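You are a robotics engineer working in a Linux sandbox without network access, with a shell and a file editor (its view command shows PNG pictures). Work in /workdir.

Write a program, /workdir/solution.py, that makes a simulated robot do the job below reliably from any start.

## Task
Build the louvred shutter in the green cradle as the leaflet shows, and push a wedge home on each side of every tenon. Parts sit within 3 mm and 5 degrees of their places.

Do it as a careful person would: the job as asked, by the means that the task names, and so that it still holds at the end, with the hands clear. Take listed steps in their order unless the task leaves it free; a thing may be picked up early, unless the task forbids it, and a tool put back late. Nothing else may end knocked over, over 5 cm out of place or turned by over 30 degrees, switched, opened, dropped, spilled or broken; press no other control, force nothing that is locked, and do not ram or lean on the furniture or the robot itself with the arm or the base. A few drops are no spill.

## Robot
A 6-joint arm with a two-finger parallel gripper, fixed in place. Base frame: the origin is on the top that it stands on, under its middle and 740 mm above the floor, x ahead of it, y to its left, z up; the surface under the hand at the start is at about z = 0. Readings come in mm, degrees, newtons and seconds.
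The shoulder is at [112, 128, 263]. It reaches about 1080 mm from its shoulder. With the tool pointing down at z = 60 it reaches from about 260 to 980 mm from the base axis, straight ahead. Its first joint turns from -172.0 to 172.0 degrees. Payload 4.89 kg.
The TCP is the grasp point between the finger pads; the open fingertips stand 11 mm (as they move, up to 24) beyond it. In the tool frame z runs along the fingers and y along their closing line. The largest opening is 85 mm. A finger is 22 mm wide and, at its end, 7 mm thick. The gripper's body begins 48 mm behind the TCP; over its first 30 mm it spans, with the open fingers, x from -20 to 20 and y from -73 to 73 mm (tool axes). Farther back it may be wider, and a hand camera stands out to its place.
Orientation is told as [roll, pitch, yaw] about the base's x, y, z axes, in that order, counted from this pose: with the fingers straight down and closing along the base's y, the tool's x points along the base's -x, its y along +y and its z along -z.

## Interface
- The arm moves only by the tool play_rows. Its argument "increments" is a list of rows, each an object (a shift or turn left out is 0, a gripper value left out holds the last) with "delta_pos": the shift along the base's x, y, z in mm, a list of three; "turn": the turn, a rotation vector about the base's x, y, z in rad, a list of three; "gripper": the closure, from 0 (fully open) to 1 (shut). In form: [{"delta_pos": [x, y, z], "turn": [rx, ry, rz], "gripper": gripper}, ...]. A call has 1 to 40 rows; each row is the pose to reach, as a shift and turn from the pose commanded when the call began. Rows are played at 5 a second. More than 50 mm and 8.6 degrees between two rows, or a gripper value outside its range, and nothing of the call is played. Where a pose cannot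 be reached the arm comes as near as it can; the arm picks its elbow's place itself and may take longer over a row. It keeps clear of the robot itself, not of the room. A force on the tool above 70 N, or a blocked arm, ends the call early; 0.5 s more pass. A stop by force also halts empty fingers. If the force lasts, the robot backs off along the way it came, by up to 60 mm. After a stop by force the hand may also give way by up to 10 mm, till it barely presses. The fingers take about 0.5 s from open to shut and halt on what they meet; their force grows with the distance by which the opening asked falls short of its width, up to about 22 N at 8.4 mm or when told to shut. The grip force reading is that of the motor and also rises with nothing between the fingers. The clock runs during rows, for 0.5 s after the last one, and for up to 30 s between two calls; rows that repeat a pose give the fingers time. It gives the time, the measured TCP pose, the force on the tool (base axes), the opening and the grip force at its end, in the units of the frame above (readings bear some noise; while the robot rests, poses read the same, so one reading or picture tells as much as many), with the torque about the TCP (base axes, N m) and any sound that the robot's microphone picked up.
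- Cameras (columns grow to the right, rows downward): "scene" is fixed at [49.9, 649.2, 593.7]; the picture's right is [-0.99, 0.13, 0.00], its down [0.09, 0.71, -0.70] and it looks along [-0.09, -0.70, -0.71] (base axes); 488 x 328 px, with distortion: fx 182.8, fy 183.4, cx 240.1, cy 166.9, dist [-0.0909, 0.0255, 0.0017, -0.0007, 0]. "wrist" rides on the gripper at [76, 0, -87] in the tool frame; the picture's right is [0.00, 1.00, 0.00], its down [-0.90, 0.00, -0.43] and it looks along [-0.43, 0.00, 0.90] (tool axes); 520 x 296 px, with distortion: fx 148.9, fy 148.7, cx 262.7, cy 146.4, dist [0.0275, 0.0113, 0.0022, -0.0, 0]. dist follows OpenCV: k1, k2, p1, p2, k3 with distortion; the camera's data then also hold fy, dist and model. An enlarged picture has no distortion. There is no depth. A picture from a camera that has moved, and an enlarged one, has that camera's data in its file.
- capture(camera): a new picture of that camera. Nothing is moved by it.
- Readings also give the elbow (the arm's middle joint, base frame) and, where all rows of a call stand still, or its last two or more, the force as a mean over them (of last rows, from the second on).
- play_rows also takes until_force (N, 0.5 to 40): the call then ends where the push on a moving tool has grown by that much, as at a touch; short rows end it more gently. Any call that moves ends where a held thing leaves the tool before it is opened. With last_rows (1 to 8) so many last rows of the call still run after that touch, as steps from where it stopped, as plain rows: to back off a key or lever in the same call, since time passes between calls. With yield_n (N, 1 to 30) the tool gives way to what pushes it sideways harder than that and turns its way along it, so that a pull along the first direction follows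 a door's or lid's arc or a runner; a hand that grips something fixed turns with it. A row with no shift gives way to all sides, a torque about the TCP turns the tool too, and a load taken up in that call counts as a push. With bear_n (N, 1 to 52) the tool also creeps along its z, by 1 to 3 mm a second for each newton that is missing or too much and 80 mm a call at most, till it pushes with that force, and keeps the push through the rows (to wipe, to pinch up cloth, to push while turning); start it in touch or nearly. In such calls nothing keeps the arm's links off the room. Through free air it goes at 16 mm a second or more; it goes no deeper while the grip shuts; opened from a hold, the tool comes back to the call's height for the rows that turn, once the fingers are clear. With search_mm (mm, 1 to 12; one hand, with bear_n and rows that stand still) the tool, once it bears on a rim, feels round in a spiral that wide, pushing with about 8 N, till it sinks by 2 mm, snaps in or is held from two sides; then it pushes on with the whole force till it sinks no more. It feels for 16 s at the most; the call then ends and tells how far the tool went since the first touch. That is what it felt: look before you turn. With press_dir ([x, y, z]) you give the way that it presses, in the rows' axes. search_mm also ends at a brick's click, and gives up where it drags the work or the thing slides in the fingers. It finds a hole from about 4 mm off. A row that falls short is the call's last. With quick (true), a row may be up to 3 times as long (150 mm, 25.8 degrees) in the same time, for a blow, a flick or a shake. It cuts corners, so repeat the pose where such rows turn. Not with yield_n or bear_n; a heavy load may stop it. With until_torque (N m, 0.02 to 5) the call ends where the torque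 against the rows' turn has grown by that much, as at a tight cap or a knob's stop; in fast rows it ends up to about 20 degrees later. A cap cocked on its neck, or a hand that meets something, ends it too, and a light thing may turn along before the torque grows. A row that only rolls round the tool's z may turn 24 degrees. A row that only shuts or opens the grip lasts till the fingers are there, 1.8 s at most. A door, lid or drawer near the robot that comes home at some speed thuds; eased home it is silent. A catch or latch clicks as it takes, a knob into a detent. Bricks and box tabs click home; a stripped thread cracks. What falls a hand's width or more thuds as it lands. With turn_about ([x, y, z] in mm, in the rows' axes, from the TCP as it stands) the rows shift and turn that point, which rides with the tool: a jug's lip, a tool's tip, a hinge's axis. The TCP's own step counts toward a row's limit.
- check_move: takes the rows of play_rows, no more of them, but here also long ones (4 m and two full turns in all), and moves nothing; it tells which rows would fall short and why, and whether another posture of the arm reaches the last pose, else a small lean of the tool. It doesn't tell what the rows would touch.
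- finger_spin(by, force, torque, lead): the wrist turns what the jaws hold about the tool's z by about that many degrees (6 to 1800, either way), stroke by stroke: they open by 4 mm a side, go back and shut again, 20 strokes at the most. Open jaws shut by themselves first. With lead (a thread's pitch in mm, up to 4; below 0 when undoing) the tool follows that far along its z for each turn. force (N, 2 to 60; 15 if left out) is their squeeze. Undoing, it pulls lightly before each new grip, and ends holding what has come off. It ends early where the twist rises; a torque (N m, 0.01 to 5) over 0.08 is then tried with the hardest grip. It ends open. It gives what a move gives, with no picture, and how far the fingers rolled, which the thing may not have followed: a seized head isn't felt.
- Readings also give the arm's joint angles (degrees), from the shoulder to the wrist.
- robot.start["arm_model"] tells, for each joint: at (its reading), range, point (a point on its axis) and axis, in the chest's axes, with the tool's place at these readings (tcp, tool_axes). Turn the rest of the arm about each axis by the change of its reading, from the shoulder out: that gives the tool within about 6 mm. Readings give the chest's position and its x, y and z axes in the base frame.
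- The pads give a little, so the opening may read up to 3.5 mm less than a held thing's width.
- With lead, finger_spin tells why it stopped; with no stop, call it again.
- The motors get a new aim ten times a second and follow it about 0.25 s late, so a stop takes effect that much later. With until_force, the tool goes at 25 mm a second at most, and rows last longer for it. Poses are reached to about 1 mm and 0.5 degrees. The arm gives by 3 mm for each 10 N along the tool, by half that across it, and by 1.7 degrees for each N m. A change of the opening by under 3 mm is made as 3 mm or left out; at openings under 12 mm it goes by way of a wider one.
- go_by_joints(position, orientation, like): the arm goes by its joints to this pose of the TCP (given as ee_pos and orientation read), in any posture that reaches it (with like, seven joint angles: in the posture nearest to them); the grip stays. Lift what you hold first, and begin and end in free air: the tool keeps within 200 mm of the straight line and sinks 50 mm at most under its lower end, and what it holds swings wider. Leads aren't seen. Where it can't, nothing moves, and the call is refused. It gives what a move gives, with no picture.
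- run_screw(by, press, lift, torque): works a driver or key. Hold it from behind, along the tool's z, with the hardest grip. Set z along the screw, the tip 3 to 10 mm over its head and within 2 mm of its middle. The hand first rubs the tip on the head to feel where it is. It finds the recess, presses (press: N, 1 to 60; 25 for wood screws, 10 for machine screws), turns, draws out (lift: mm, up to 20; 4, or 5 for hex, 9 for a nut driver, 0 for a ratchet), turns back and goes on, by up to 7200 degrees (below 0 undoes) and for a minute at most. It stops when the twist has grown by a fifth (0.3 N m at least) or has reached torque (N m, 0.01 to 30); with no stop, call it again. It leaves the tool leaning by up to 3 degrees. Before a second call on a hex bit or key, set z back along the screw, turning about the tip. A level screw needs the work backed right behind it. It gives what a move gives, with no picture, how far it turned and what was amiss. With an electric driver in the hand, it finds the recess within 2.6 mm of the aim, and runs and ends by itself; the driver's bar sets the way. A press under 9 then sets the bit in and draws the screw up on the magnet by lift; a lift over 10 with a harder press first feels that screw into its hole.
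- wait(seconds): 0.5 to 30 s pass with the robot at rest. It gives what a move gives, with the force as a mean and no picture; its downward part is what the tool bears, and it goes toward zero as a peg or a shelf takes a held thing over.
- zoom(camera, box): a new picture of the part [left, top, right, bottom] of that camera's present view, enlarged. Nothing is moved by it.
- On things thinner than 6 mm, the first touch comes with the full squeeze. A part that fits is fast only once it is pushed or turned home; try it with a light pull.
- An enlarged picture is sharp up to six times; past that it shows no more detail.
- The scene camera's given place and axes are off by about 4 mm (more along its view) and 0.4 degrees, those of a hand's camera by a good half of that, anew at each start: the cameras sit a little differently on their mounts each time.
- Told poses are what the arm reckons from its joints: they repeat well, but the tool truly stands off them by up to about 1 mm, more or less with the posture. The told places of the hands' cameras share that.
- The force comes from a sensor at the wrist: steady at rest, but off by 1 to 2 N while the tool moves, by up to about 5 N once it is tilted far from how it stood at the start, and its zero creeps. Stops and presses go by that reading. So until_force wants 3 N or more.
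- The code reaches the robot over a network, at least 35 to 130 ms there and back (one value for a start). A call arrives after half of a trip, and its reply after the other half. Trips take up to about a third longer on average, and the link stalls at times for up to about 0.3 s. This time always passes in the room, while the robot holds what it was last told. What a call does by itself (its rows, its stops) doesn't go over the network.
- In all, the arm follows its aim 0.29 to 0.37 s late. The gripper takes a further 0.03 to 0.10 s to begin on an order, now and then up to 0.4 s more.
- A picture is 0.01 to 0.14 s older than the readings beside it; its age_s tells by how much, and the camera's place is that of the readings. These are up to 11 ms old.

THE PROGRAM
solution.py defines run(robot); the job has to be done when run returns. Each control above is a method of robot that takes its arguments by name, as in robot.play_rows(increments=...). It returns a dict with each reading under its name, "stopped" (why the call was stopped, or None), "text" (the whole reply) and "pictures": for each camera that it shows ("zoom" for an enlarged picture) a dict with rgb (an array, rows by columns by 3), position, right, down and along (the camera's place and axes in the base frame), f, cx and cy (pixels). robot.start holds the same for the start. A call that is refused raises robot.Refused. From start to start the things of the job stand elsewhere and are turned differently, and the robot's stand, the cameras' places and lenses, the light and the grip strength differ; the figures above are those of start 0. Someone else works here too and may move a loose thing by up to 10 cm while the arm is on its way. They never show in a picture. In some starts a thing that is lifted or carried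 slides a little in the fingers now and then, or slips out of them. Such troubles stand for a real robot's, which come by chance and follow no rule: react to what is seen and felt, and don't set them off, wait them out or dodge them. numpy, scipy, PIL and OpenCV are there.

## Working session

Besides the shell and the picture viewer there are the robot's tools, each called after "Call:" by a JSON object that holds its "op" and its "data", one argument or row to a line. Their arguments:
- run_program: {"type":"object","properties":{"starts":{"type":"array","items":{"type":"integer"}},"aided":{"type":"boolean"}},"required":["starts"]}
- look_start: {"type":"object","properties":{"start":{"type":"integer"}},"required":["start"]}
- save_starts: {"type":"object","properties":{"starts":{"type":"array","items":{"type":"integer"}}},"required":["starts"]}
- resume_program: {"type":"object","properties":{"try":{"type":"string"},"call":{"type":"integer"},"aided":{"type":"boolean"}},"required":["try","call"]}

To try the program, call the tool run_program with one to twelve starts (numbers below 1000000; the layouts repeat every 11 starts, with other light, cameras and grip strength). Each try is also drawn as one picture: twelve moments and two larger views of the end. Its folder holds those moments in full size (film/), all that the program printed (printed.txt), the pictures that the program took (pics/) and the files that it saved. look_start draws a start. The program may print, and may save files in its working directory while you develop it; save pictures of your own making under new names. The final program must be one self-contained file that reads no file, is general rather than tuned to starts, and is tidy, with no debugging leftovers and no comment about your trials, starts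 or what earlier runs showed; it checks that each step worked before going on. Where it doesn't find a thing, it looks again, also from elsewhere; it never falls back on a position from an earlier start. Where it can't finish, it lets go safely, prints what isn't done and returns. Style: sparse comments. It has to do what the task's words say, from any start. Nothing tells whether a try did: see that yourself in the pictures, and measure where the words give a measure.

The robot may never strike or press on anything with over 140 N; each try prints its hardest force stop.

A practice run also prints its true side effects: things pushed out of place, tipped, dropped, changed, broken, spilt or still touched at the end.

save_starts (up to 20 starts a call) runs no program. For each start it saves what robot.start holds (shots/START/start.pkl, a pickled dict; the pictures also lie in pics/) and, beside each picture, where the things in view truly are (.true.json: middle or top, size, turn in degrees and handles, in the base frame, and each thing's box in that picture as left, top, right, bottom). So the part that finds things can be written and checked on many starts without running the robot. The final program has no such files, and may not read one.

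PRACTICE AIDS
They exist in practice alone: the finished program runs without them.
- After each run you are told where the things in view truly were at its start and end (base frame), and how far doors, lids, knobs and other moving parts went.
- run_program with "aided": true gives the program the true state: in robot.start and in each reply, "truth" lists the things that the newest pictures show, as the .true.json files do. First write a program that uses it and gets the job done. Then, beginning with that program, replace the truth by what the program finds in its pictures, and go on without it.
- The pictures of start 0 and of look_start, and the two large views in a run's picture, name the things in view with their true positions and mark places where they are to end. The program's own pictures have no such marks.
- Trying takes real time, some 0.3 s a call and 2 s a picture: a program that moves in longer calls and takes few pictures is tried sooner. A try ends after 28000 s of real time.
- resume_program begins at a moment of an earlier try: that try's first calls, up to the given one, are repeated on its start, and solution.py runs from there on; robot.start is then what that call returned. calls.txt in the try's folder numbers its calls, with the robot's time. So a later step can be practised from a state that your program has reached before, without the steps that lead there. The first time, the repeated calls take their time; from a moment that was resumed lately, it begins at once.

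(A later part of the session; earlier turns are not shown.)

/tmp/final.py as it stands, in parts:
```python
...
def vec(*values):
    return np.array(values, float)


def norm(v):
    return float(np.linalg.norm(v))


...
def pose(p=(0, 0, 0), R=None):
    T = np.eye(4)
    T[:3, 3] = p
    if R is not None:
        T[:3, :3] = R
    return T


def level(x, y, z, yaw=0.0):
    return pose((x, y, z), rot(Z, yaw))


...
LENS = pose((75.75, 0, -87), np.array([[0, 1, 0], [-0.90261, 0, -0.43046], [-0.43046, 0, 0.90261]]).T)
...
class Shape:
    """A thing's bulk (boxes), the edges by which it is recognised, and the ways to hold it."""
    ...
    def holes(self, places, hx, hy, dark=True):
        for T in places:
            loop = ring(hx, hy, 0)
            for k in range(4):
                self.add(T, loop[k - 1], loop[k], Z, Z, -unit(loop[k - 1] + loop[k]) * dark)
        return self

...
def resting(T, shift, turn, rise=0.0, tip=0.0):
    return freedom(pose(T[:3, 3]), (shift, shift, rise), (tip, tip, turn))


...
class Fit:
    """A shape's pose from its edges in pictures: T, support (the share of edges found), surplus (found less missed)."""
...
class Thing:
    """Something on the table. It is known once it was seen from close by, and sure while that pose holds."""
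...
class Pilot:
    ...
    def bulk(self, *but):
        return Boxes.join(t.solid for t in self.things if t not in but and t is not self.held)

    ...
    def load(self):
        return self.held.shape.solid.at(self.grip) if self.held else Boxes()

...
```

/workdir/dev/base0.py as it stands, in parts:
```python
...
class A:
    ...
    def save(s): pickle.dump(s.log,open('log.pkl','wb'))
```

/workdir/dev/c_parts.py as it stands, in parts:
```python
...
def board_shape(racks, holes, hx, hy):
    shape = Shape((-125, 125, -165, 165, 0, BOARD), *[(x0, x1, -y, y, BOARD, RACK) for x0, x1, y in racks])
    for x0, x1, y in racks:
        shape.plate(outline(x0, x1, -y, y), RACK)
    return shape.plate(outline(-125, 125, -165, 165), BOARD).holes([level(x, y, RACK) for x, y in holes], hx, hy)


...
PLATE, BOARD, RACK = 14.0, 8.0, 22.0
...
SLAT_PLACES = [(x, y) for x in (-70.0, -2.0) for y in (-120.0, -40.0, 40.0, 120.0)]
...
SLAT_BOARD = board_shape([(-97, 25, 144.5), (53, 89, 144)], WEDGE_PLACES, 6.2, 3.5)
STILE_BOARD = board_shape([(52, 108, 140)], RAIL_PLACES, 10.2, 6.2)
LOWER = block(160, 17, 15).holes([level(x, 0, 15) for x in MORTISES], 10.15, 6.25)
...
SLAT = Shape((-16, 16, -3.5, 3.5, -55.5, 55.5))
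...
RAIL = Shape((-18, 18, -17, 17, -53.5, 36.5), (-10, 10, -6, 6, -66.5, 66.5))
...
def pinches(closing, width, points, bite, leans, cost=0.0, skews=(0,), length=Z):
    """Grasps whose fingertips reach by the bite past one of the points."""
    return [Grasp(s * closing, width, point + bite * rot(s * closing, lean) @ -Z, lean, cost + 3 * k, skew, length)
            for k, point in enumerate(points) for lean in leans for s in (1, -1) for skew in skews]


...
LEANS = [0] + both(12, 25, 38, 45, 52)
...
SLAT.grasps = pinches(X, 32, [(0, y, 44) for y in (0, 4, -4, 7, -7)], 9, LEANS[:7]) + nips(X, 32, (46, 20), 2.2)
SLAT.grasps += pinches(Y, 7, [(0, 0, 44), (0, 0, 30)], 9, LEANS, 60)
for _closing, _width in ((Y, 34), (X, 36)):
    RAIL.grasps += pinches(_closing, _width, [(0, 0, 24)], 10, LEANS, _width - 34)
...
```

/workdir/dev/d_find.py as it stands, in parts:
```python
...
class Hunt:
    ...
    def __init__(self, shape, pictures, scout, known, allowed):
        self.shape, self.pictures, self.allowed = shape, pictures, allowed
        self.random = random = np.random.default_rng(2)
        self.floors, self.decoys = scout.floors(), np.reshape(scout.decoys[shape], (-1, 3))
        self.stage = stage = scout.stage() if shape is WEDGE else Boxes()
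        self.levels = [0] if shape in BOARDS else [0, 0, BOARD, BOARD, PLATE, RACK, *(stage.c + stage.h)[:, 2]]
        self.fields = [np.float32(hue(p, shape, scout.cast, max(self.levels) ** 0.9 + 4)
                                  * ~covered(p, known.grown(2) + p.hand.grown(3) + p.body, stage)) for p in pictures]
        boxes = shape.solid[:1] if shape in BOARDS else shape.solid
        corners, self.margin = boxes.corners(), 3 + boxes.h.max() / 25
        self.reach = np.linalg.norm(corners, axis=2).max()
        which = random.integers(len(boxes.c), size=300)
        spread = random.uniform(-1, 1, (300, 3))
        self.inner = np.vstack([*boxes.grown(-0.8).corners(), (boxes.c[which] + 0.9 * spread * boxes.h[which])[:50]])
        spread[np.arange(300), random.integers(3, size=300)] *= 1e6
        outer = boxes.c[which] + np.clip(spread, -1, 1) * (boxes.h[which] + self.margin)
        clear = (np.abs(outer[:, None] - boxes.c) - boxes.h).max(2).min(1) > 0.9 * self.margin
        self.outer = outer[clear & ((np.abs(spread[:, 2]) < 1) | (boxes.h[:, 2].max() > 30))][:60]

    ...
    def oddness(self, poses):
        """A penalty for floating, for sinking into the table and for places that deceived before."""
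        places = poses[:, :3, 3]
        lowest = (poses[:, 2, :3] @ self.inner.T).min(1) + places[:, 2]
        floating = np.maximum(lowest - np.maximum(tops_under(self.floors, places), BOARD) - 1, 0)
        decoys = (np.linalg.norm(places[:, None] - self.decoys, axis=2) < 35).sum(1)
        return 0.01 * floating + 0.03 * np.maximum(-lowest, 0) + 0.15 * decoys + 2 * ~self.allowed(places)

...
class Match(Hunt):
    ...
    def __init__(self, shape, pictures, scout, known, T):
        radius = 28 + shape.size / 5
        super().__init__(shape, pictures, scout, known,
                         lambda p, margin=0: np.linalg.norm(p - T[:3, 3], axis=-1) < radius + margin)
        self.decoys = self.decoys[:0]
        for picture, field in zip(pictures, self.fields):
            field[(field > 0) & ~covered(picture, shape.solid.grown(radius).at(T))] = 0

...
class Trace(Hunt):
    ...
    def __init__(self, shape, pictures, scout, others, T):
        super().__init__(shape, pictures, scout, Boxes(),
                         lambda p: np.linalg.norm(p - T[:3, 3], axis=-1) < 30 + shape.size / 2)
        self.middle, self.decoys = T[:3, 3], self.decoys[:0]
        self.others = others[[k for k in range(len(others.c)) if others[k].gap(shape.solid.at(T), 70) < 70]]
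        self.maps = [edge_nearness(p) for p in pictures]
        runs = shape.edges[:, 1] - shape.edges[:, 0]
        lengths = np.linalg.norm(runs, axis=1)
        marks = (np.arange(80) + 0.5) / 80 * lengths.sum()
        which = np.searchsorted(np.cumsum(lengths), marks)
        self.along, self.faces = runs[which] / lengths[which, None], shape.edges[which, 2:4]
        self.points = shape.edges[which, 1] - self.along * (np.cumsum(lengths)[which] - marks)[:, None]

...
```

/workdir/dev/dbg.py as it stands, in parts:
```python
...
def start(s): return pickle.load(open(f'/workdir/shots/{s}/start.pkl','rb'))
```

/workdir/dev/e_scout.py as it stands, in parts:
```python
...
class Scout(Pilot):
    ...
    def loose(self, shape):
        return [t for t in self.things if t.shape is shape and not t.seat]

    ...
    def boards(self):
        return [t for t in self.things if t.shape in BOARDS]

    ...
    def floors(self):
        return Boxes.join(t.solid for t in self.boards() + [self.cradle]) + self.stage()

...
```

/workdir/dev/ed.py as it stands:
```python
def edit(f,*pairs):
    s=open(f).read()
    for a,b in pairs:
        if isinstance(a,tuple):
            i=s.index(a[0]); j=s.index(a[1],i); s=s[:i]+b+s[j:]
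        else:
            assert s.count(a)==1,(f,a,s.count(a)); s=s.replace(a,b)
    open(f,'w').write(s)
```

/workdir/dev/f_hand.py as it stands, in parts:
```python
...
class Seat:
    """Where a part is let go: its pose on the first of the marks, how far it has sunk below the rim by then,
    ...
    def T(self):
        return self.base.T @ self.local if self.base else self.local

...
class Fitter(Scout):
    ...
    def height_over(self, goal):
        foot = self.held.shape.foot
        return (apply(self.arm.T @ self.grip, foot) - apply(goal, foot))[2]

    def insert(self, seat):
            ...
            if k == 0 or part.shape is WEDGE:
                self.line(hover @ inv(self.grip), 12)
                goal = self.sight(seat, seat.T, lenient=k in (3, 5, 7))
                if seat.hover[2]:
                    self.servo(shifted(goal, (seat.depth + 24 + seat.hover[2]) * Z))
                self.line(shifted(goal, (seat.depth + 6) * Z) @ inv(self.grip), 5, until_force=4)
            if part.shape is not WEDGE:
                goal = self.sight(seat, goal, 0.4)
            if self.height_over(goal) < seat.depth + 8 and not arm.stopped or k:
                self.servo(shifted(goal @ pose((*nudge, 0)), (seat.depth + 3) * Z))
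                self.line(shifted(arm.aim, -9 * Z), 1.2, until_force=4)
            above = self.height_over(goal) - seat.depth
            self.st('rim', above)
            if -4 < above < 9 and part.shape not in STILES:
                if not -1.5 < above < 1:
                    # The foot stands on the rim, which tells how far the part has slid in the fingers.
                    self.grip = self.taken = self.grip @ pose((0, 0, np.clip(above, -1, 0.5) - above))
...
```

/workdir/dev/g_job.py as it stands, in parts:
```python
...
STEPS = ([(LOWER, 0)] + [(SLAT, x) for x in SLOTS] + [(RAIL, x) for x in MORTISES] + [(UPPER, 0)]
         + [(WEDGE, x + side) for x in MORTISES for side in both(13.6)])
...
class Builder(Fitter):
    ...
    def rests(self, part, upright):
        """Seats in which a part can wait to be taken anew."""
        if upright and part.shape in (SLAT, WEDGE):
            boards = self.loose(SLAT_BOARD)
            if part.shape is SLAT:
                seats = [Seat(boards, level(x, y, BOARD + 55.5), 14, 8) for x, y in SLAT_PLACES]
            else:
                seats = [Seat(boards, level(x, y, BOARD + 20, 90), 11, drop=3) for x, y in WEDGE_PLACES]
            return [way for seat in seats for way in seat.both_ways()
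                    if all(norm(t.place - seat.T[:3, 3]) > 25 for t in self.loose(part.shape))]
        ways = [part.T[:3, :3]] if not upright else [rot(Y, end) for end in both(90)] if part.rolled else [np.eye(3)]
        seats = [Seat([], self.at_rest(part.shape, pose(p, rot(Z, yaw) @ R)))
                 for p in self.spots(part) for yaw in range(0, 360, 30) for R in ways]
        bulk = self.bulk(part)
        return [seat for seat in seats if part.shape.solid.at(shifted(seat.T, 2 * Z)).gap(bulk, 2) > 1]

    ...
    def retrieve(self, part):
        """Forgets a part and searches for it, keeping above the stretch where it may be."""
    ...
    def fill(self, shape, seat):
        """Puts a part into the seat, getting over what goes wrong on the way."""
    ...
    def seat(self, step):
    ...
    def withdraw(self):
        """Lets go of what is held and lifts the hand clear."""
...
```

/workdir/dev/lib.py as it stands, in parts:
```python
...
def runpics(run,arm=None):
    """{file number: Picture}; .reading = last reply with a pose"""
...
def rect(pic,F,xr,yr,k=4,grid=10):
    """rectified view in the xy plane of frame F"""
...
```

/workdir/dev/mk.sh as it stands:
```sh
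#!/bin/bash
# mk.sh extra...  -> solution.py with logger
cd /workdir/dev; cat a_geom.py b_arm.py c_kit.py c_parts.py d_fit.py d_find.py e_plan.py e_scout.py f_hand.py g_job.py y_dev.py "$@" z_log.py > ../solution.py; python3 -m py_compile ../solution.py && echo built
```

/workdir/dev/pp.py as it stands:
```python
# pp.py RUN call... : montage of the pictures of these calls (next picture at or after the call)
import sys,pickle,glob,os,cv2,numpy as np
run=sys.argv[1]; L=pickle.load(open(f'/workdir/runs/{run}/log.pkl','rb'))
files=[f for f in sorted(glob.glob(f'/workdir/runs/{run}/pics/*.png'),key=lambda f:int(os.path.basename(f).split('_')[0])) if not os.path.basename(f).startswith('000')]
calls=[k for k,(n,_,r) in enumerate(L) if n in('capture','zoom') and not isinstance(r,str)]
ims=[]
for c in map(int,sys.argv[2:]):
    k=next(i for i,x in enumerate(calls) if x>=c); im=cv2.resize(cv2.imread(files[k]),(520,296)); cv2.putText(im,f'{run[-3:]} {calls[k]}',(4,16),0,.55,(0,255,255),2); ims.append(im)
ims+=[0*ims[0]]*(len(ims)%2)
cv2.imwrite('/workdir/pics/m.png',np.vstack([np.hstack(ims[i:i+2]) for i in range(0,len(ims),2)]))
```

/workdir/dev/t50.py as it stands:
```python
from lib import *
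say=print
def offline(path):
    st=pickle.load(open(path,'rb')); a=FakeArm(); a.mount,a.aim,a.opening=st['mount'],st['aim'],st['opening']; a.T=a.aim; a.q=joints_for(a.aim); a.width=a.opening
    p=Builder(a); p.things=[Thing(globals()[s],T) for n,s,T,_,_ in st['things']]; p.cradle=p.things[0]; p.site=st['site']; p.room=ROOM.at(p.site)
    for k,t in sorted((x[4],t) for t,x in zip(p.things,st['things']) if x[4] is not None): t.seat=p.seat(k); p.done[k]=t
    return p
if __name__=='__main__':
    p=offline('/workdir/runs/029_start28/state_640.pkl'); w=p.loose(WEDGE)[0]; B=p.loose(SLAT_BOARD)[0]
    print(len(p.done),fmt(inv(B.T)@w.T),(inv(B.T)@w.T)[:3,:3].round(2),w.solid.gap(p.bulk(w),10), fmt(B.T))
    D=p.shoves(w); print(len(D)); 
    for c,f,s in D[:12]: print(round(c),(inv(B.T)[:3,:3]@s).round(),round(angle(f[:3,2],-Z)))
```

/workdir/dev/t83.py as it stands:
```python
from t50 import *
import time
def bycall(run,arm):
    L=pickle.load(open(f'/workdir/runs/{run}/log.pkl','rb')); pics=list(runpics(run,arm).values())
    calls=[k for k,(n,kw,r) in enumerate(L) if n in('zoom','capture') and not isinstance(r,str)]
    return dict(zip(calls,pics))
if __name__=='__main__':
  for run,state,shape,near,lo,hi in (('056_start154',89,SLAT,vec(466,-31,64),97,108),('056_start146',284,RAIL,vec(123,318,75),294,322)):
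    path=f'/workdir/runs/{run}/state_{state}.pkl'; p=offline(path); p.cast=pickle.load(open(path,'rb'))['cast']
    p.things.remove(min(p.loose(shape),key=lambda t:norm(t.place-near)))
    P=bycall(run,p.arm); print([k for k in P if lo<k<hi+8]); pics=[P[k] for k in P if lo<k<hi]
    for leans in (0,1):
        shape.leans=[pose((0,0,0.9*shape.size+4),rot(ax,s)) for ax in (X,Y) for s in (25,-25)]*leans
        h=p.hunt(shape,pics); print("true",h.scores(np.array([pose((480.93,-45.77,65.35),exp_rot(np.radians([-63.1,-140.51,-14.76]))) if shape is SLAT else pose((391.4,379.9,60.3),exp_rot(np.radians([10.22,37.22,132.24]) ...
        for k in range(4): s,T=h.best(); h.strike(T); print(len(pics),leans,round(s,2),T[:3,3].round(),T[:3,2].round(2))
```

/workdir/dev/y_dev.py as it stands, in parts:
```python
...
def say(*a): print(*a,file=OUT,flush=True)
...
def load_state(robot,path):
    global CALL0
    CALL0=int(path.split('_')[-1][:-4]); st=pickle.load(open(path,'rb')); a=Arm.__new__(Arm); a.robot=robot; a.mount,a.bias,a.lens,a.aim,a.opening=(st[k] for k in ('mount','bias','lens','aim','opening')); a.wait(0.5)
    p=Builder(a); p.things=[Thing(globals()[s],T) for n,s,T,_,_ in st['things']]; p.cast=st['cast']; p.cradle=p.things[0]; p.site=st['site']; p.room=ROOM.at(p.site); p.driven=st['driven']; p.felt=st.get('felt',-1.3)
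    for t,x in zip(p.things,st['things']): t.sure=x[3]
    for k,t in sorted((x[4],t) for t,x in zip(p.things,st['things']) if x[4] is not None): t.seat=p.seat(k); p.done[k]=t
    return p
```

View /workdir/pics/m.png

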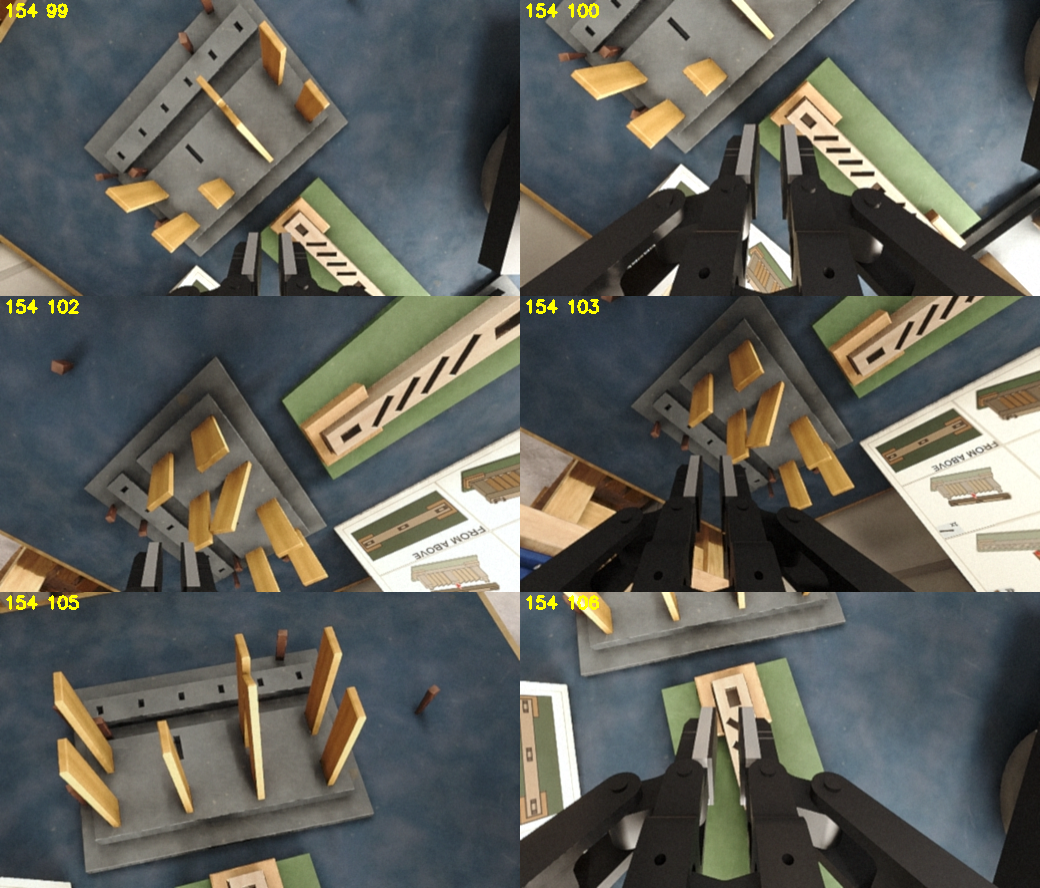

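```bash
cd /workdir/dev; cat > /tmp/e.py <<'E'
from ed import edit
edit('d_find.py',
('''        self.floors, self.decoys = scout.floors(), np.reshape(scout.decoys[shape], (-1, 3))
''','''        self.floors, self.hints = scout.floors(), [(place, 35, 0.15) for place in scout.decoys[shape]]
        if shape in scout.last_lost:
            self.hints.append((scout.last_lost[shape] * (1, 1, 0) + 30 * Z, 140, -0.08))
'''),
('''"""A penalty for floating, for sinking into the table and for places that deceived before."""''',
'''"""A penalty for floating, for sinking in and for places that deceived; a bonus round where a part was lost."""'''),
('''        decoys = (np.linalg.norm(places[:, None] - self.decoys, axis=2) < 35).sum(1)
        return 0.01 * floating + 0.03 * np.maximum(-lowest, 0) + 0.15 * decoys + 2''',
'''        hinted = sum(cost * (np.linalg.norm(places - place, axis=1) < radius) for place, radius, cost in self.hints)
        return 0.01 * floating + 0.03 * np.maximum(-lowest, 0) + hinted + 2'''),
('        self.decoys = self.decoys[:0]\n','        self.hints = []\n'),
('self.middle, self.decoys = T[:3, 3], self.decoys[:0]','self.middle, self.hints = T[:3, 3], []'))
E
PYTHONPATH=. python3 /tmp/e.py; cat > e27.py <<'E'
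def run(robot):
    slat=robot.start['time_s']<400
    p=load_state(robot,'/workdir/runs/056_start154/state_89.pkl' if slat else '/workdir/runs/056_start146/state_284.pkl'); a=p.arm; a.aim=a.T.copy(); a.opening=0
    shape=SLAT if slat else RAIL
    w=min(p.loose(shape),key=lambda t:norm(t.place-(vec(466,-31,64) if slat else vec(123,318,75))))
    w.T=pose(a.T[:3,3]-45*Z); say('lost at',w.place)
    p.retrieve(w)
    step=min(k for k in range(len(STEPS)) if k not in p.done)
    others=[t for t in p.loose(shape) if t.sure]
    keep=p.loose
    p.loose=lambda s:[t for t in keep(s) if t not in others or p.resting]
    p.resting=False
    rests=p.rests
    def r(*a,**k):
        p.resting=True
        try: return rests(*a,**k)
        finally: p.resting=False
    p.rests=r
    p.fill(shape,p.seat(step)); p.withdraw()
E
./mk.sh e27.py
```

```text
built
```

Call:
{"op": "resume_program", "data": {
  "try": "056_start154",
  "call": 97
}}

```text
start 154: the program ran to its end; ended at 534 s after 157 calls; force stops 0; side effects: none; picture: runs/059_start154/film.png
truly, at the start (base frame, mm): lower stile middle [55.0, 393.0, 23.0], turned 45.0 degrees; upper stile middle [23.0, 533.0, 22.0], turned 52.0 degrees; tenoned rail middle [44.0, 250.0, 76.0], turned -45.0 degrees; tenoned rail middle [121.0, 329.0, 76.0], turned -45.0 degrees; tenoned rail middle [238.0, 490.0, 67.0], turned -174.0 degrees; oak slat middle [407.0, -85.0, 64.0], turned -48.0 degrees; oak slat middle [453.0, -135.0, 64.0], turned -48.0 degrees; oak slat middle [466.0, -31.0, 64.0], turned -48.0 degrees; oak slat middle [512.0, -81.0, 64.0], turned -48.0 degrees; oak slat middle [526.0, 23.0, 64.0], turned -48.0 degrees; oak slat middle [571.0, -27.0, 64.0], turned -48.0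 degrees; oak slat middle [585.0, 77.0, 64.0], turned -48.0 degrees; oak slat middle [631.0, 26.0, 64.0], turned -48.0 degrees; small walnut wedge middle [345.0, -240.0, 17.0], turned -24.0 degrees; small walnut wedge middle [538.0, -217.0, 25.0], turned -63.0 degrees; small walnut wedge middle [567.0, -170.0, 25.0], turned -176.0 degrees
truly, at the end (base frame, mm): lower stile middle [311.0, 183.0, 29.0], turned -45.0 degrees; upper stile middle [23.0, 533.0, 22.0], turned 52.0 degrees; tenoned rail middle [44.0, 250.0, 76.0], turned -45.0 degrees; tenoned rail middle [121.0, 329.0, 76.0], turned -45.0 degrees; tenoned rail middle [238.0, 490.0, 67.0], turned -174.0 degrees; oak slat middle [253.0, 241.0, 86.0], turned 0.0 degrees; oak slat middle [522.0, 23.0, 64.0], turned -48.0 degrees; oak slat middle [237.0, 257.0, 86.0], turned 0.0 degrees; oak slat middle [582.0, 77.0, 64.0], turned -48.0 degrees; oak slat middle [627.0, 26.0, 64.0], turned -48.0 degrees; small walnut wedge middle [345.0, -240.0, 17.0], turned -24.0 degrees; small walnut wedge middle [626.0, 79.0, 25.0], turned 155.0 degrees; small walnut wedge middle [703.0, 6.0, 25.0], turned 97.0 degrees; shutter cradle middle [311.0, 184.0, 16.0], turned -45.0 degrees; stile parts board middle [64.0, 385.0, 11.0], turned -45.0 degrees; louvred shutter leaflet middle [509.0, 382.0, 133.0], turned -45.0 degrees
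```

Call:
{"op": "resume_program", "data": {
  "try": "056_start146",
  "call": 294
}}

```text
start 146: the program ran to its end; ended at 636 s after 68 calls; force stops 0; side effects: none; picture: runs/060_start146/film.png
truly, at the start (base frame, mm): lower stile middle [69.0, 393.0, 23.0], turned 36.0 degrees; upper stile middle [26.0, 453.0, 23.0], turned 36.0 degrees; tenoned rail middle [35.0, 254.0, 76.0], turned -54.0 degrees; tenoned rail middle [124.0, 319.0, 76.0], turned -54.0 degrees; tenoned rail middle [337.0, 462.0, 19.0], turned 121.0 degrees; oak slat middle [435.0, -124.0, 64.0], turned -45.0 degrees; oak slat middle [483.0, -172.0, 64.0], turned -45.0 degrees; oak slat middle [491.0, -67.0, 64.0], turned -45.0 degrees; oak slat middle [540.0, -115.0, 64.0], turned -45.0 degrees; oak slat middle [548.0, -11.0, 64.0], turned -45.0 degrees; oak slat middle [596.0, -59.0, 64.0], turned -45.0 degrees; oak slat middle [605.0, 46.0, 64.0], turned -45.0 degrees; oak slat middle [653.0, -2.0, 64.0], turned -45.0 degrees; small walnut wedge middle [408.0, -305.0, 17.0], turned -132.0 degrees; small walnut wedge middle [568.0, -224.0, 25.0], turned -37.0 degrees; small walnut wedge middle [658.0, -71.0, 25.0], turned 134.0 degrees
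truly, at the end (base frame, mm): lower stile middle [346.0, 149.0, 29.0], turned -45.0 degrees; upper stile middle [26.0, 453.0, 23.0], turned 36.0 degrees; tenoned rail middle [249.0, 247.0, 98.0], turned -45.0 degrees; tenoned rail middle [346.0, 149.0, 98.0], turned -45.0 degrees; tenoned rail middle [337.0, 462.0, 19.0], turned 121.0 degrees; oak slat middle [306.0, 189.0, 86.0], turned 0.0 degrees; oak slat middle [323.0, 172.0, 86.0], turned 0.0 degrees; oak slat middle [272.0, 223.0, 86.0], turned 0.0 degrees; oak slat middle [289.0, 206.0, 86.0], turned 0.0 degrees; oak slat middle [387.0, 108.0, 86.0], turned 0.0 degrees; oak slat middle [370.0, 126.0, 86.0], turned 0.0 degrees; oak slat middle [421.0, 74.0, 86.0], turned 0.0 degrees; oak slat middle [404.0, 92.0, 86.0], turned 0.0 degrees; shutter cradle middle [347.0, 149.0, 16.0], turned -45.0 degrees; louvred shutter leaflet middle [544.0, 346.0, 133.0], turned -45.0 degrees; slat parts board middle [569.0, -88.0, 11.0], turned -45.0 degrees
```

```bash
cd /workdir; ls runs | tail -3; cut -c1-200 runs/059_start154/notes.txt; echo ------; cut -c1-200 runs/060_start146/notes.txt
```

```text
058_start146
059_start154
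060_start146
lost at [463.17 -32.74 122.23]
hunt slat 0.31 [490.8 -55.8 72.3][ 6.3 -10.1 152.8]
inspect slat 0.28 ['0.31+-0.02', '0.39+0.26'] [493.2 -61.1 68.3][ 6.3 6.1 -38. ] tilt 8.6
trace slat 4 0.63 [481.1 -45.6 66.2][ -62.2 -142.7 -15. ]
  traced [480.8 -45.6 65.4][ -63. -140.6 -14.7] 0.77 205 [0.64]
== grasp slat [481. -46.  65.] 82.0 38 0 7 [ 1.  0. 29.] to [571. -28.  64.] call 24
pre slat [-0.2 -0.4 -0.1][-0. 0.1 -0.1] 0.76 104
    down  t 228 aim-p [-0.2 -0.  -0.1] F [-0.2 -0.2  0.8] w 24.8  
    shut  t 230 aim-p [-0.2 -0.  -0.1] F [ 0.6 -0.3  0.7] w 6.8  
    lift  t 232 aim-p [-0.2 -0.   0.4] F [0.6 0.1 0.4] w 6.8  
  held [-1.3 0.5 -0. ][-0. 2.8 0.1] 0.71 95 slid [-0.4 0.5 1.5][-0. 1.1 0.1] 0.72
  base [-0.8 0. 0. ][ 0. 0. -0.] 0.84 14
  held [-1.4 0.5 -0. ][-0. 3. 0.1] 0.72 95 slid [-0.2 0.5 1.6][-0. 0.7 0.2] 0.72
  base [-0.8 0. 0. ][ 0. 0. -0.] 0.83 17
  servo [0.26 0.66 0.12] -0.0 0.27
  servo [-0.44  0.06 -0.28] -0.0 0.27
  servo [-0.24 -0.04 -0.18] -0.0 0.27
    rim h=-0.9 t 245 aim-p [0. 0. 0.] F [ 0.5 -1.5  1.7] w 6.8 stopped in row 7: the force on the tool  
    search h=-3.8 t 262 aim-p [ 0.3  0.6 -2.8] F [-0.9 -1.9  9.3] w 7.2  
  held [-1.6 0.4 -0. ][-0.1 -0.1 0.1] 0.64 101 slid [-0.8 0.5 3.1][-0. -0.6 0.1] 0.7
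  base [-0.9 0. 0. ][0. 0. 0.] 0.81 17
  servo [ 1.01  0.08 -0.06] -0.0 0.38
  servo [ 0.01  0.18 -0.16] -0.0 0.38
    rim h=-0.0 t 268 aim-p [0. 0. 0.] F [ 0.7 -1.   1.9] w 6.8 stopped in row 6: the force on the tool  
    search h=-3.6 t 286 aim-p [ 0.1  0.2 -2.3] F [-0.4 -0.7  7.6] w 7.2  
  held [-3.7 0.4 -0. ][-0.1 0.5 0. ] 0.67 106 slid [-1.1 0.5 5.9][-0. -1.8 0.1] 0.58
  base [-1.1 -0. 0. ][0. 0. 0.] 0.82 15
  servo [ 0.17 -0.6   0.2 ] -0.0 0.39
  servo [0.57 0.2  0.4 ] -0.0 0.39
  servo [ 0.37 -0.6  -0.  ] -0.0 0.39
  servo [-0.33  0.6   0.1 ] -0.0 0.39
  servo [ 0.17 -0.4  -0.3 ] -0.0 0.39
    rim h=-4.3 t 297 aim-p [0. 0. 0.] F [ 0.7 -0.7  2.4] w 6.8 stopped in row 8: the force on the tool  
    in h=9.7 t 298 aim-p [0. 0. 0.] F [ 0.8 -0.2  2.4] w 6.8 stopped in row 3: the force on the tool  
    bear [-0.1  0.1] h=0.1 t 299 aim-p [ 0.1 -0.1 -1.9] F [0.1 0.2 7.4] w 6.8  
    bear [-0.1  0.3] h=0.1 t 300 aim-p [ 0.2 -0.4 -3.9] F [-0.8  0.1 12.1] w 6.8  
  held [-3.6 0.5 0. ][-0. 0. -0.] 0.62 112 slid [-0.6 0.5 6.9][-0. -2.5 -0. ] 0.63
  base [-1. -0. 0.][0. 0. 0.] 0.84 18
  servo [ 0.65  0.15 -0.35] 0.0 0.36
  servo [-0.55  0.35 -0.15] 0.0 0.36
  servo [ 0.45 -0.05  0.25] 0.0 0.36
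  servo [ 0.45 -0.05  0.55] 0.0 0.36
  servo [ 0.45 -0.05 -0.35] 0.0 0.36
    rim h=-6.2 t 311 aim-p [-0.2 -0.2  0.1] F [1.4 0.1 2.1] w 6.8  
    in h=7.4 t 312 aim-p [0. 0. 0.] F [ 1.7 -1.   2.1] w 6.8 stopped in row 3: the force on the tool  
    bear [0.  0.1] h=0.0 t 314 aim-p [ 0.  -0.1 -2. ] F [ 0.3 -0.6  7.5] w 6.8  
    bear [ 0.1 -0.1] h=0.2 t 315 aim-p [-0.1  0.  -3.8] F [ 0.5 -1.1 12. ] w 6.8  
  held [-3.8 0.4 0. ][-0.1 0. 0. ] 0.64 110 slid [1.6 0.5 8.1][ -0.1 -10.4 0.2] 0.56
  base [-1. -0. 0.][0. 0. 0.] 0.83 15
  servo [ 0.59 -0.12 -0.15] -0.0 0.26
  servo [-0.41  0.28  0.25] -0.0 0.26
  servo [ 0.69 -0.02  0.05] -0.0 0.26
  servo [-0.31  0.68  0.35] -0.0 0.26
  servo [-0.21 -0.02 -0.25] -0.0 0.26
    rim h=-5.3 t 326 aim-p [ 0.1  0.  -0.7] F [ 0.7 -0.5  2.3] w 6.8  
    in h=7.6 t 327 aim-p [0. 0. 0.] F [ 1.8 -1.1  2.4] w 6.8 stopped in row 4: the force on the tool  
    bear [0.1 0. ] h=0.0 t 328 aim-p [-0.1  0.  -2. ] F [ 0.8 -1.   7. ] w 6.8  
    bear [0.2 0.1] h=0.1 t 330 aim-p [-0.3 -0.1 -3.9] F [ 0.3 -1.8 11.9] w 6.8  
  held [-0.5 0.4 -0. ][-0. 0.4 -0. ] 0.51 90 slid [-1. 0.5 8.3][-0. -3.2 0.1] 0.71
  base [-0.9 -0. 0. ][0. 0. 0.] 0.83 17
  servo [-0.15 -0.01  0.14] 0.0 0.17
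    rim h=1.7 t 335 aim-p [0. 0. 0.] F [ 0.6 -0.8  2. ] w 6.8 stopped in row 5: the force on the tool  
    search h=-2.8 t 352 aim-p [ 0.   0.3 -2.9] F [-0.1 -1.1  9.8] w 7.2  
  held [-1.4 -0.1 -0. ][ 0. -1.9 -0. ] 0.76 94 slid [-0.5 -0.1 3.1][ 0. -3.9 0. ] 0.77
  base [-0.9 -0. 0. ][0. 0. 0.] 0.82 33
  servo [ 0.33  0.11 -0.79] -0.0 0.54
  servo [-0.57  0.11 -0.39] -0.0 0.54
  servo [0.53 0.01 0.11] -0.0 0.54
  servo [-0.27  0.21 -0.69] -0.0 0.54
    rim h=-1.5 t 361 aim-p [0. 0. 0.] F [ 0.3 -0.7  1.1] w 6.8 stopped in row 7: the force on the tool  
    search h=-4.9 t 379 aim-p [-0.7  1.7 -2.8] F [ 2.2 -5.5  9.3] w 7.2  
    in h=8.9 t 380 aim-p [0. 0. 0.] F [ 1.  -1.8  2. ] w 7.2 stopped in row 3: the force on the tool  
    bear [-0.1  0.4] h=0.2 t 381 aim-p [ 0.1 -0.4 -1.8] F [-0.3 -1.6  7.3] w 7.2  
    bear [-0.1  0.3] h=0.3 t 382 aim-p [ 0.2 -0.6 -3.7] F [-0.3 -1.9 12. ] w 7.2  
  held [-1.3 -0.1 -0. ][-0.1 -3.4 -0. ] 0.65 104 slid [1.1 0. 5.6][ 0. -5.1 0. ] 0.78
  base [-0.9 -0. 0. ][0. 0. 0.] 0.81 40
  servo [-0.36 -0.41 -0.11] -0.0 0.12
  servo [-0.06  0.09  0.39] -0.0 0.12
    rim h=1.6 t 389 aim-p [0. 0. 0.] F [ 0.8 -0.7  2. ] w 6.8 stopped in row 5: the force on the tool  
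    search h=-4.1 t 406 aim-p [-1.5  0.5 -2.2] F [ 4.9 -1.8  7.4] w 6.8  
    in h=9.9 t 407 aim-p [0. 0. 0.] F [ 1.7 -0.9  3. ] w 6.8 stopped in row 3: the force on the tool  
    bear [-0.3  0.4] h=0.0 t 408 aim-p [ 0.3 -0.4 -2. ] F [ 3.2 -2.   7.7] w 6.8  
    bear [-0.2  0. ] h=0.1 t 409 aim-p [ 0.4 -0.3 -3.9] F [ 2.7 -0.3 13.4] w 7.2  
  held [ 0.9 0. -0. ][-0.1 1.1 -0.1] 0.54 97 slid [-2.1 0.1 3.3][-0. -6.5 -0.1] 0.73
  base [-2.5 -2.2 0. ][ 0. 0. -0.] 0.74 76
  servo [-0.08 -0.63 -6.12] -0.0 0.64
    rim h=10.0 t 414 aim-p [0. 0. 0.] F [ 2.4 -1.6  5.7] w 6.8 stopped in row 3: the force on the tool  
  held [ 1.3 -0.1 -0. ][ 0. -2.5 0. ] 0.73 92 slid [ 1. -0.1 -0.4][ 0. -2.1 0.1] 0.74
  base [-2.7 -2.3 0. ][ 0. 0. -0.] 0.75 118
  servo [-0.2   0.34  0.55] -0.0 0.96
  servo [-0.08  0.25  0.55] -0.0 0.89
    rim h=2.2 t 419 aim-p [0. 0. 0.] F [ 1.4 -0.6  4.1] w 6.8 stopped in row 3: the force on the tool  
    search h=0.2 t 437 aim-p [-0.3  0.5 -2.9] F [ 1.1 -1.7  9.7] w 6.8  
!! Trouble('the slat does not go in') call 117 None
  held [-1.6 -0.1 -0. ][-0. 1.6 -0. ] 0.75 83 slid [-0.1 -0. 1.7][ 0. -0. -0.] 0.76
  base [-3.2 -1.5 0. ][0. 0. 0.] 0.76 97
  held [-1.6 -0.1 -0. ][-0. 1.5 0. ] 0.77 89 slid [-0.1 -0. 1.5][-0. -0. 0.] 0.77
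  base [-3.1 -1.4 0. ][0. 0. 0.] 0.73 47
  servo [-1.11  1.02 -0.62] -0.0 0.8
  servo [-0.33 -0.2  -0.32] -0.0 0.89
  servo [ 0.09  0.22 -0.02] -0.0 0.8
    rim h=-1.1 t 449 aim-p [0. 0. 0.] F [ 0.8 -0.3  2.5] w 6.8 stopped in row 6: the force on the tool  
    search h=-5.2 t 466 aim-p [ 0.2 -0.1 -2.1] F [-0.7  0.2  7.1] w 6.8  
    in h=8.4 t 467 aim-p [0. 0. 0.] F [ 0.6 -0.3  2.3] w 6.8 stopped in row 3: the force on the tool  
    bear [-0.3  0.3] h=-0.1 t 469 aim-p [ 0.3 -0.3 -2.1] F [0.1 0.2 8.4] w 6.8  
  held [-2.6 -0.2 -0. ][-0. -3.2 -0.3] 0.52 83 slid [-1.6 0.2 6.5][ 0.6 -5.8 0.3] 0.74
  base [-3.4 -1.9 0. ][0. 0. 0.] 0.69 46
  servo [ 0.29 -1.36 -0.12] -0.0 0.46
  servo [-0.22  0.04 -0.1 ] -0.0 0.55
    rim h=2.9 t 475 aim-p [0. 0. 0.] F [ 0.9 -1.   2.9] w 6.8 stopped in row 4: the force on the tool  
    search h=-14.3 t 482 aim-p [0. 0. 0.] F [ 1.5 -0.3  2.5] w 6.8 stopped in row 2: it sank and bears agai 
    in h=-0.3 t 482 aim-p [0. 0. 0.] F [ 1.5 -0.3  2.5] w 6.8 stopped in row 2: it sank and bears agai 
    bear [-0.2  0. ] h=0.0 t 483 aim-p [ 0.2  0.  -2. ] F [ 1.9 -0.4  8.9] w 6.8  
    ease  t 484 aim-p [0.2 0.  0.3] F [ 1.8 -0.5  2. ] w 6.8  
== grasp slat [466. -31.  64.] 6.0 0 0 32 [ 0. -4. 43.] to [253. 241.  86.] call 140
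pre slat [-3.1 -3.3 0.1][ 1.4 -0.1 -0.1] 0.74 163
    down  t 498 aim-p [-0.2  0.4 -0. ] F [0.6 0.5 0.7] w 50.0  
    shut  t 499 aim-p [-0.3  0.4 -0. ] F [0.5 0.5 1.4] w 32.0  
    lift  t 501 aim-p [ 0.1  0.3 -0. ] F [-0.5 -0.1  1.1] w 32.0  
  held [-2. 0.5 -0. ][ 0. -0.9 0.1] 0.74 123 slid [-0.3 0.5 -2.1][ 0. -0.4 0. ] 0.77
  base [-0.2 0.3 0. ][ 0. 0. -0.1] 0.78 167
  held [-2. 0.5 -0. ][-0. -1. 0.1] 0.75 113 slid [-0.3 0.6 -2.2][-0.1 -0.4 -0.1] 0.77
  base [-0. 0.2 0. ][ 0. 0. -0.1] 0.76 202
    rim h=8.2 t 509 aim-p [ 0.1 -0.3 -0. ] F [ 0.7 -0.1  1. ] w 32.0  
    search h=-21.3 t 528 aim-p [-0.8 -0.4 -2.5] F [2.6 1.5 8.3] w 32.0  
    in h=-7.3 t 528 aim-p [-0.8 -0.4 -2.5] F [2.6 1.5 8.3] w 32.0  
    ease  t 529 aim-p [ 0.3 -0.   0.2] F [3.3 0.6 2.1] w 32.0  
after [0.1 0.7 0. ][-1. -0.1 -0.3] 0.78 155
------
lost at [368.6  254.97 208.25]
hunt rail 0.43 [374.6 363.3 67.9][ -1.9 3. 114.4]
inspect rail 0.84 ['0.25+0.49', '0.27+0.84', '0.24+0.57', '0.23+0.66'] [384.9 362.6 65.5][10.8 8.6 67. ] tilt 13.0
trace rail 4 0.62 [391.6 380. 61.1][ 11.1 37.7 134.5]
  traced [391.5 380. 60.3][ 10.2 37.2 132.3] 0.78 361 [0.63]
== grasp rail [392. 380.  60.] 24.7 -38 0 36 [ 0. -1. 22.] to [-48. 546.  66.] call 24
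pre rail [ 0.4 -0.1 0.2][-0.1 0.2 -0.2] 0.8 118
    down  t 554 aim-p [-0.1 -0.1 -0.1] F [ 0.5 -0.3  0.1] w 54.1  
    shut  t 555 aim-p [-0.  -0.2 -0.1] F [ 0.2 -0.4  0.3] w 35.8  
    lift  t 557 aim-p [ 0.1 -0.   0.3] F [ 0.3 -0.7 -1.2] w 35.8  
  held [-0.7 0.2 -0. ][ 0. -1.2 0. ] 0.69 68 slid [ 0.5 0.2 -4.6][ 0. -4.1 0. ] 0.86
    set h=0.2 t 566 aim-p [0. 0. 0.] F [ 2.5 -0.7 -0.6] w 35.8 stopped in row 7: the force on the tool  
    ease  t 567 aim-p [0.  0.  0.3] F [ 2.2 -0.7 -0.6] w 35.8  
inspect rail 0.42 ['0.73+0.40', '0.43+0.40', '0.26+0.33', '0.29+0.38'] [-48.2 547.6 67. ][-0. -0. 0.3] tilt 0.0
== grasp rail [-48. 548.  67.] 6.0 12 0 34 [-0.  0. 22.] to [346. 148.  98.] call 43
pre rail [0.2 0.1 0. ][-0.1 -0. -0.1] 0.72 200
    down  t 586 aim-p [-0.2  0.1  0. ] F [-0.3 -0.2  0.5] w 51.8  
    shut  t 588 aim-p [ 0.1  0.7 -0.3] F [-0.2 -0.4  0.2] w 33.9  
    lift  t 590 aim-p [ 0.   0.8 -0.4] F [-0.3 -0.3 -1.6] w 33.9  
  held [-1.7 0.4 -0. ][-0.1 -0.5 0.1] 0.62 96 slid [ 0.1 0.4 -4. ][-0.1 -0. -0.1] 0.79
  base [0.2 0.4 0. ][ 0. 0. -0.1] 0.84 38
  servo [1.02 0.45 0.19] -0.0 0.53
  servo [ 0.52  0.95 -0.81] -0.0 0.53
  servo [ 0.32 -0.15  0.79] -0.0 0.53
  held [-0. 0. 0.][-0. 0. 0.2] 0.75 93 slid [-0.1 0. 0.2][-0. -0. 0.1] 0.74
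  base [-0.1 0.3 0. ][ 0. 0. -0.1] 0.85 25
  servo [0.27 0.04 0.89] -0.0 0.58
    rim h=-1.1 t 609 aim-p [0. 0. 0.] F [ 0.3 -0.6 -0.8] w 33.9 stopped in row 6: the force on the tool  
    search h=-12.4 t 627 aim-p [ 0.6  1.7 -2.6] F [-1.9 -5.5  8.8] w 33.9  
    in h=0.6 t 628 aim-p [ 0.6  1.7 -3.2] F [-1.7 -5.7  9. ] w 33.9  
    bear [ 0.5 -0.5] h=0.2 t 629 aim-p [-0.1  2.  -5. ] F [-3.8 -5.3 15.2] w 33.9  
    ease  t 630 aim-p [0.8 1.4 0.1] F [-0.3 -3.7 -0.1] w 33.9  
after [0. 0.7 0. ][-0.1 -0. 0. ] 0.7 189
```

```bash
cd /workdir/dev; python3 - <<'E'
import pickle
L=pickle.load(open('/workdir/runs/059_start154/log.pkl','rb'))
print([k for k,(n,_,r) in enumerate(L) if n=='zoom'])
E
python3 pp.py 059_start154 26 31 35 43 50 70
```

```text
[4, 5, 7, 8, 10, 11, 13, 15, 17, 19, 21, 23, 26, 34, 36, 43, 49, 60, 71, 82, 87, 98, 107, 111, 119, 121, 130, 141, 149, 151, 157]
```

View /workdir/pics/m.png

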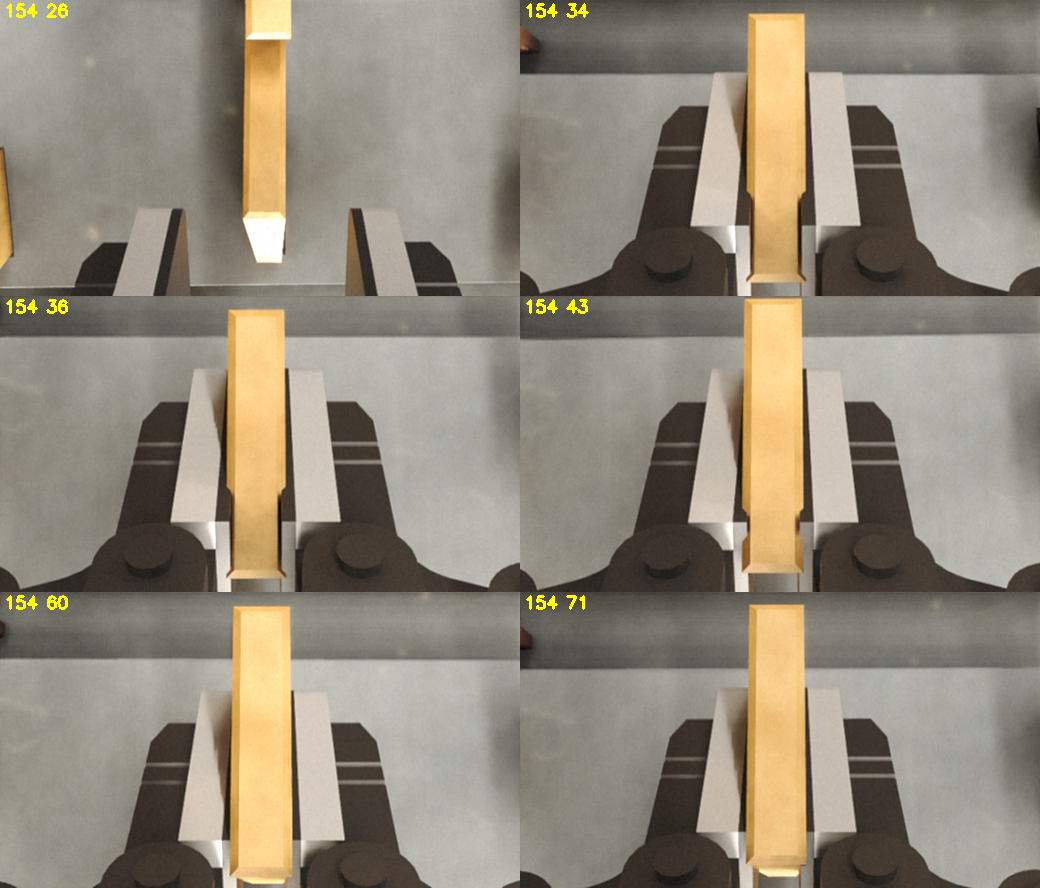

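```bash
cd /workdir/dev; cat > t84.py <<'E'
from t83 import *
path='/workdir/runs/056_start154/state_89.pkl'; p=offline(path); B=p.loose(SLAT_BOARD)[0]
P=list(runpics('057_start154',p.arm).values())
ims=[]
for q in P[:3]:
    T=Fit(SLAT_BOARD,B.T,[q],resting(B.T,2,0.5),p.bulk(B)).T
    im=rect(q,T@level(0,0,RACK),(-100,30),(15,65),k=8,grid=0)
    for x,y in SLAT_PLACES:
        cv2.rectangle(im,(int((x-16.2+100)*8),int((65-y-3.7)*8)),(int((x+16.2+100)*8),int((65-y+3.7)*8)),(0,255,0),1)
    ims.append(im)
Image.fromarray(np.vstack(ims)).save('/workdir/pics/m.png')
E
python3 t84.py
```

```text
(no output)
```

View /workdir/pics/m.png

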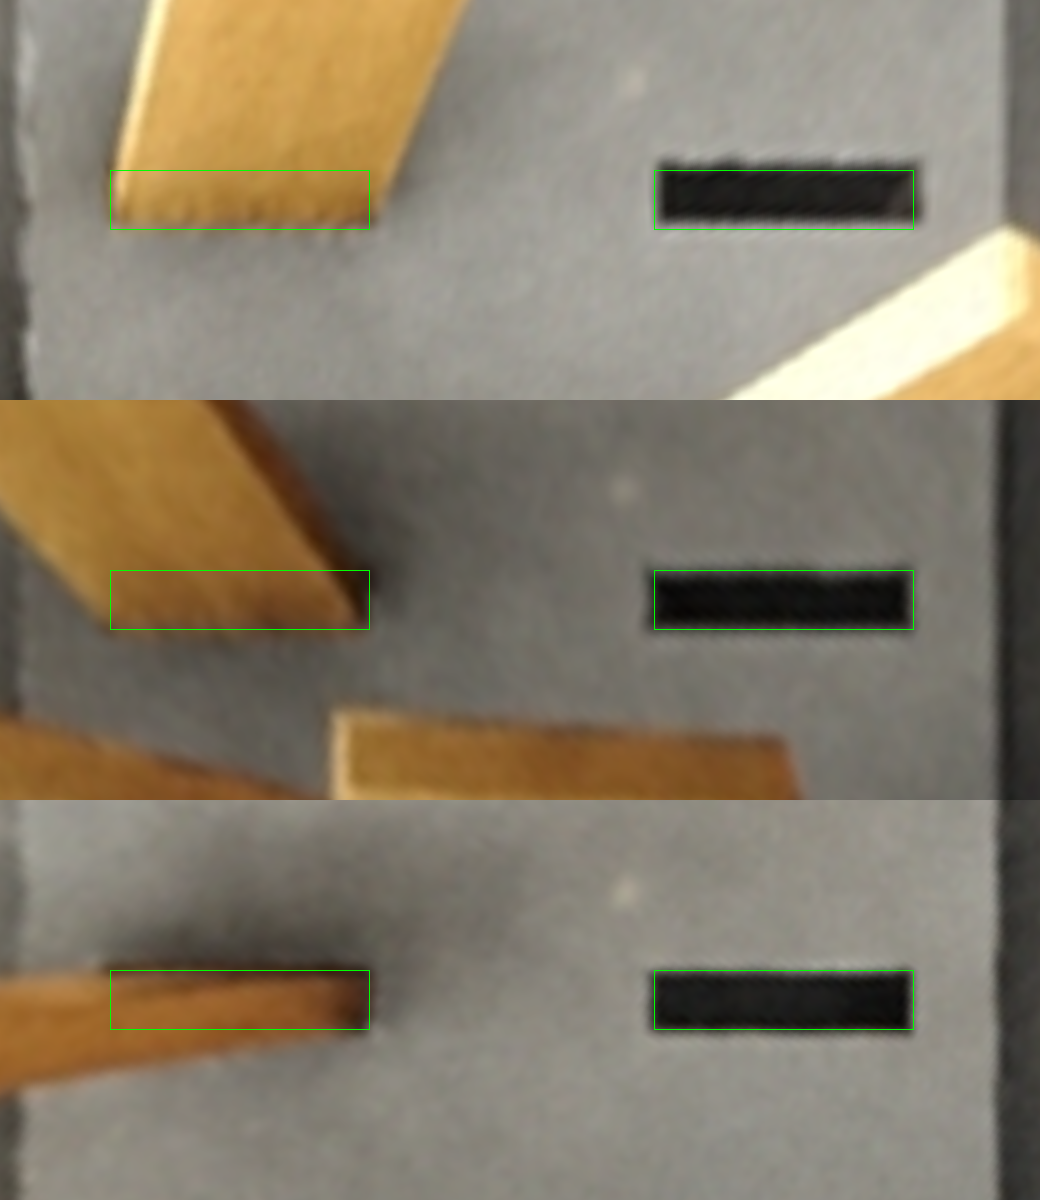

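```bash
cd /workdir/dev; cat > /tmp/e.py <<'E'
from ed import edit
edit('c_parts.py',
('''SLAT.grasps += pinches(Y, 7, [(0, 0, 44), (0, 0, 30)], 9, LEANS, 60)
''','''# By its faces, a slat can be taken where it leans on a neighbour, if the camera then still sees its foot.
SLAT.grasps += [g for g in pinches(Y, 7, [(0, 0, 44), (0, 0, 30)], 9, LEANS, 60) if abs((g.tool @ LENS)[0, 3]) > 45]
'''),
('''STILE_BOARD = board_shape(''','''RACK_SLOT = Shape().holes([pose(RACK * Z)], 16.2, 3.7)
STILE_BOARD = board_shape('''))
edit('g_job.py',
('''                seats = [Seat(boards, level(x, y, BOARD + 55.5), 14, 8) for x, y in SLAT_PLACES]
''','''                seats = [Seat(boards + [Thing(RACK_SLOT, boards[0].T @ level(x, y, 0))], level(x, y, BOARD + 55.5), 14, 8)
                         for x, y in SLAT_PLACES]
'''))
edit('f_hand.py',('self.height_over(goal) < seat.depth + 8 and not arm.stopped','self.height_over(goal) < seat.depth + 10 and not arm.stopped'))
E
PYTHONPATH=. python3 /tmp/e.py; ./mk.sh e27.py
```

```text
built
```

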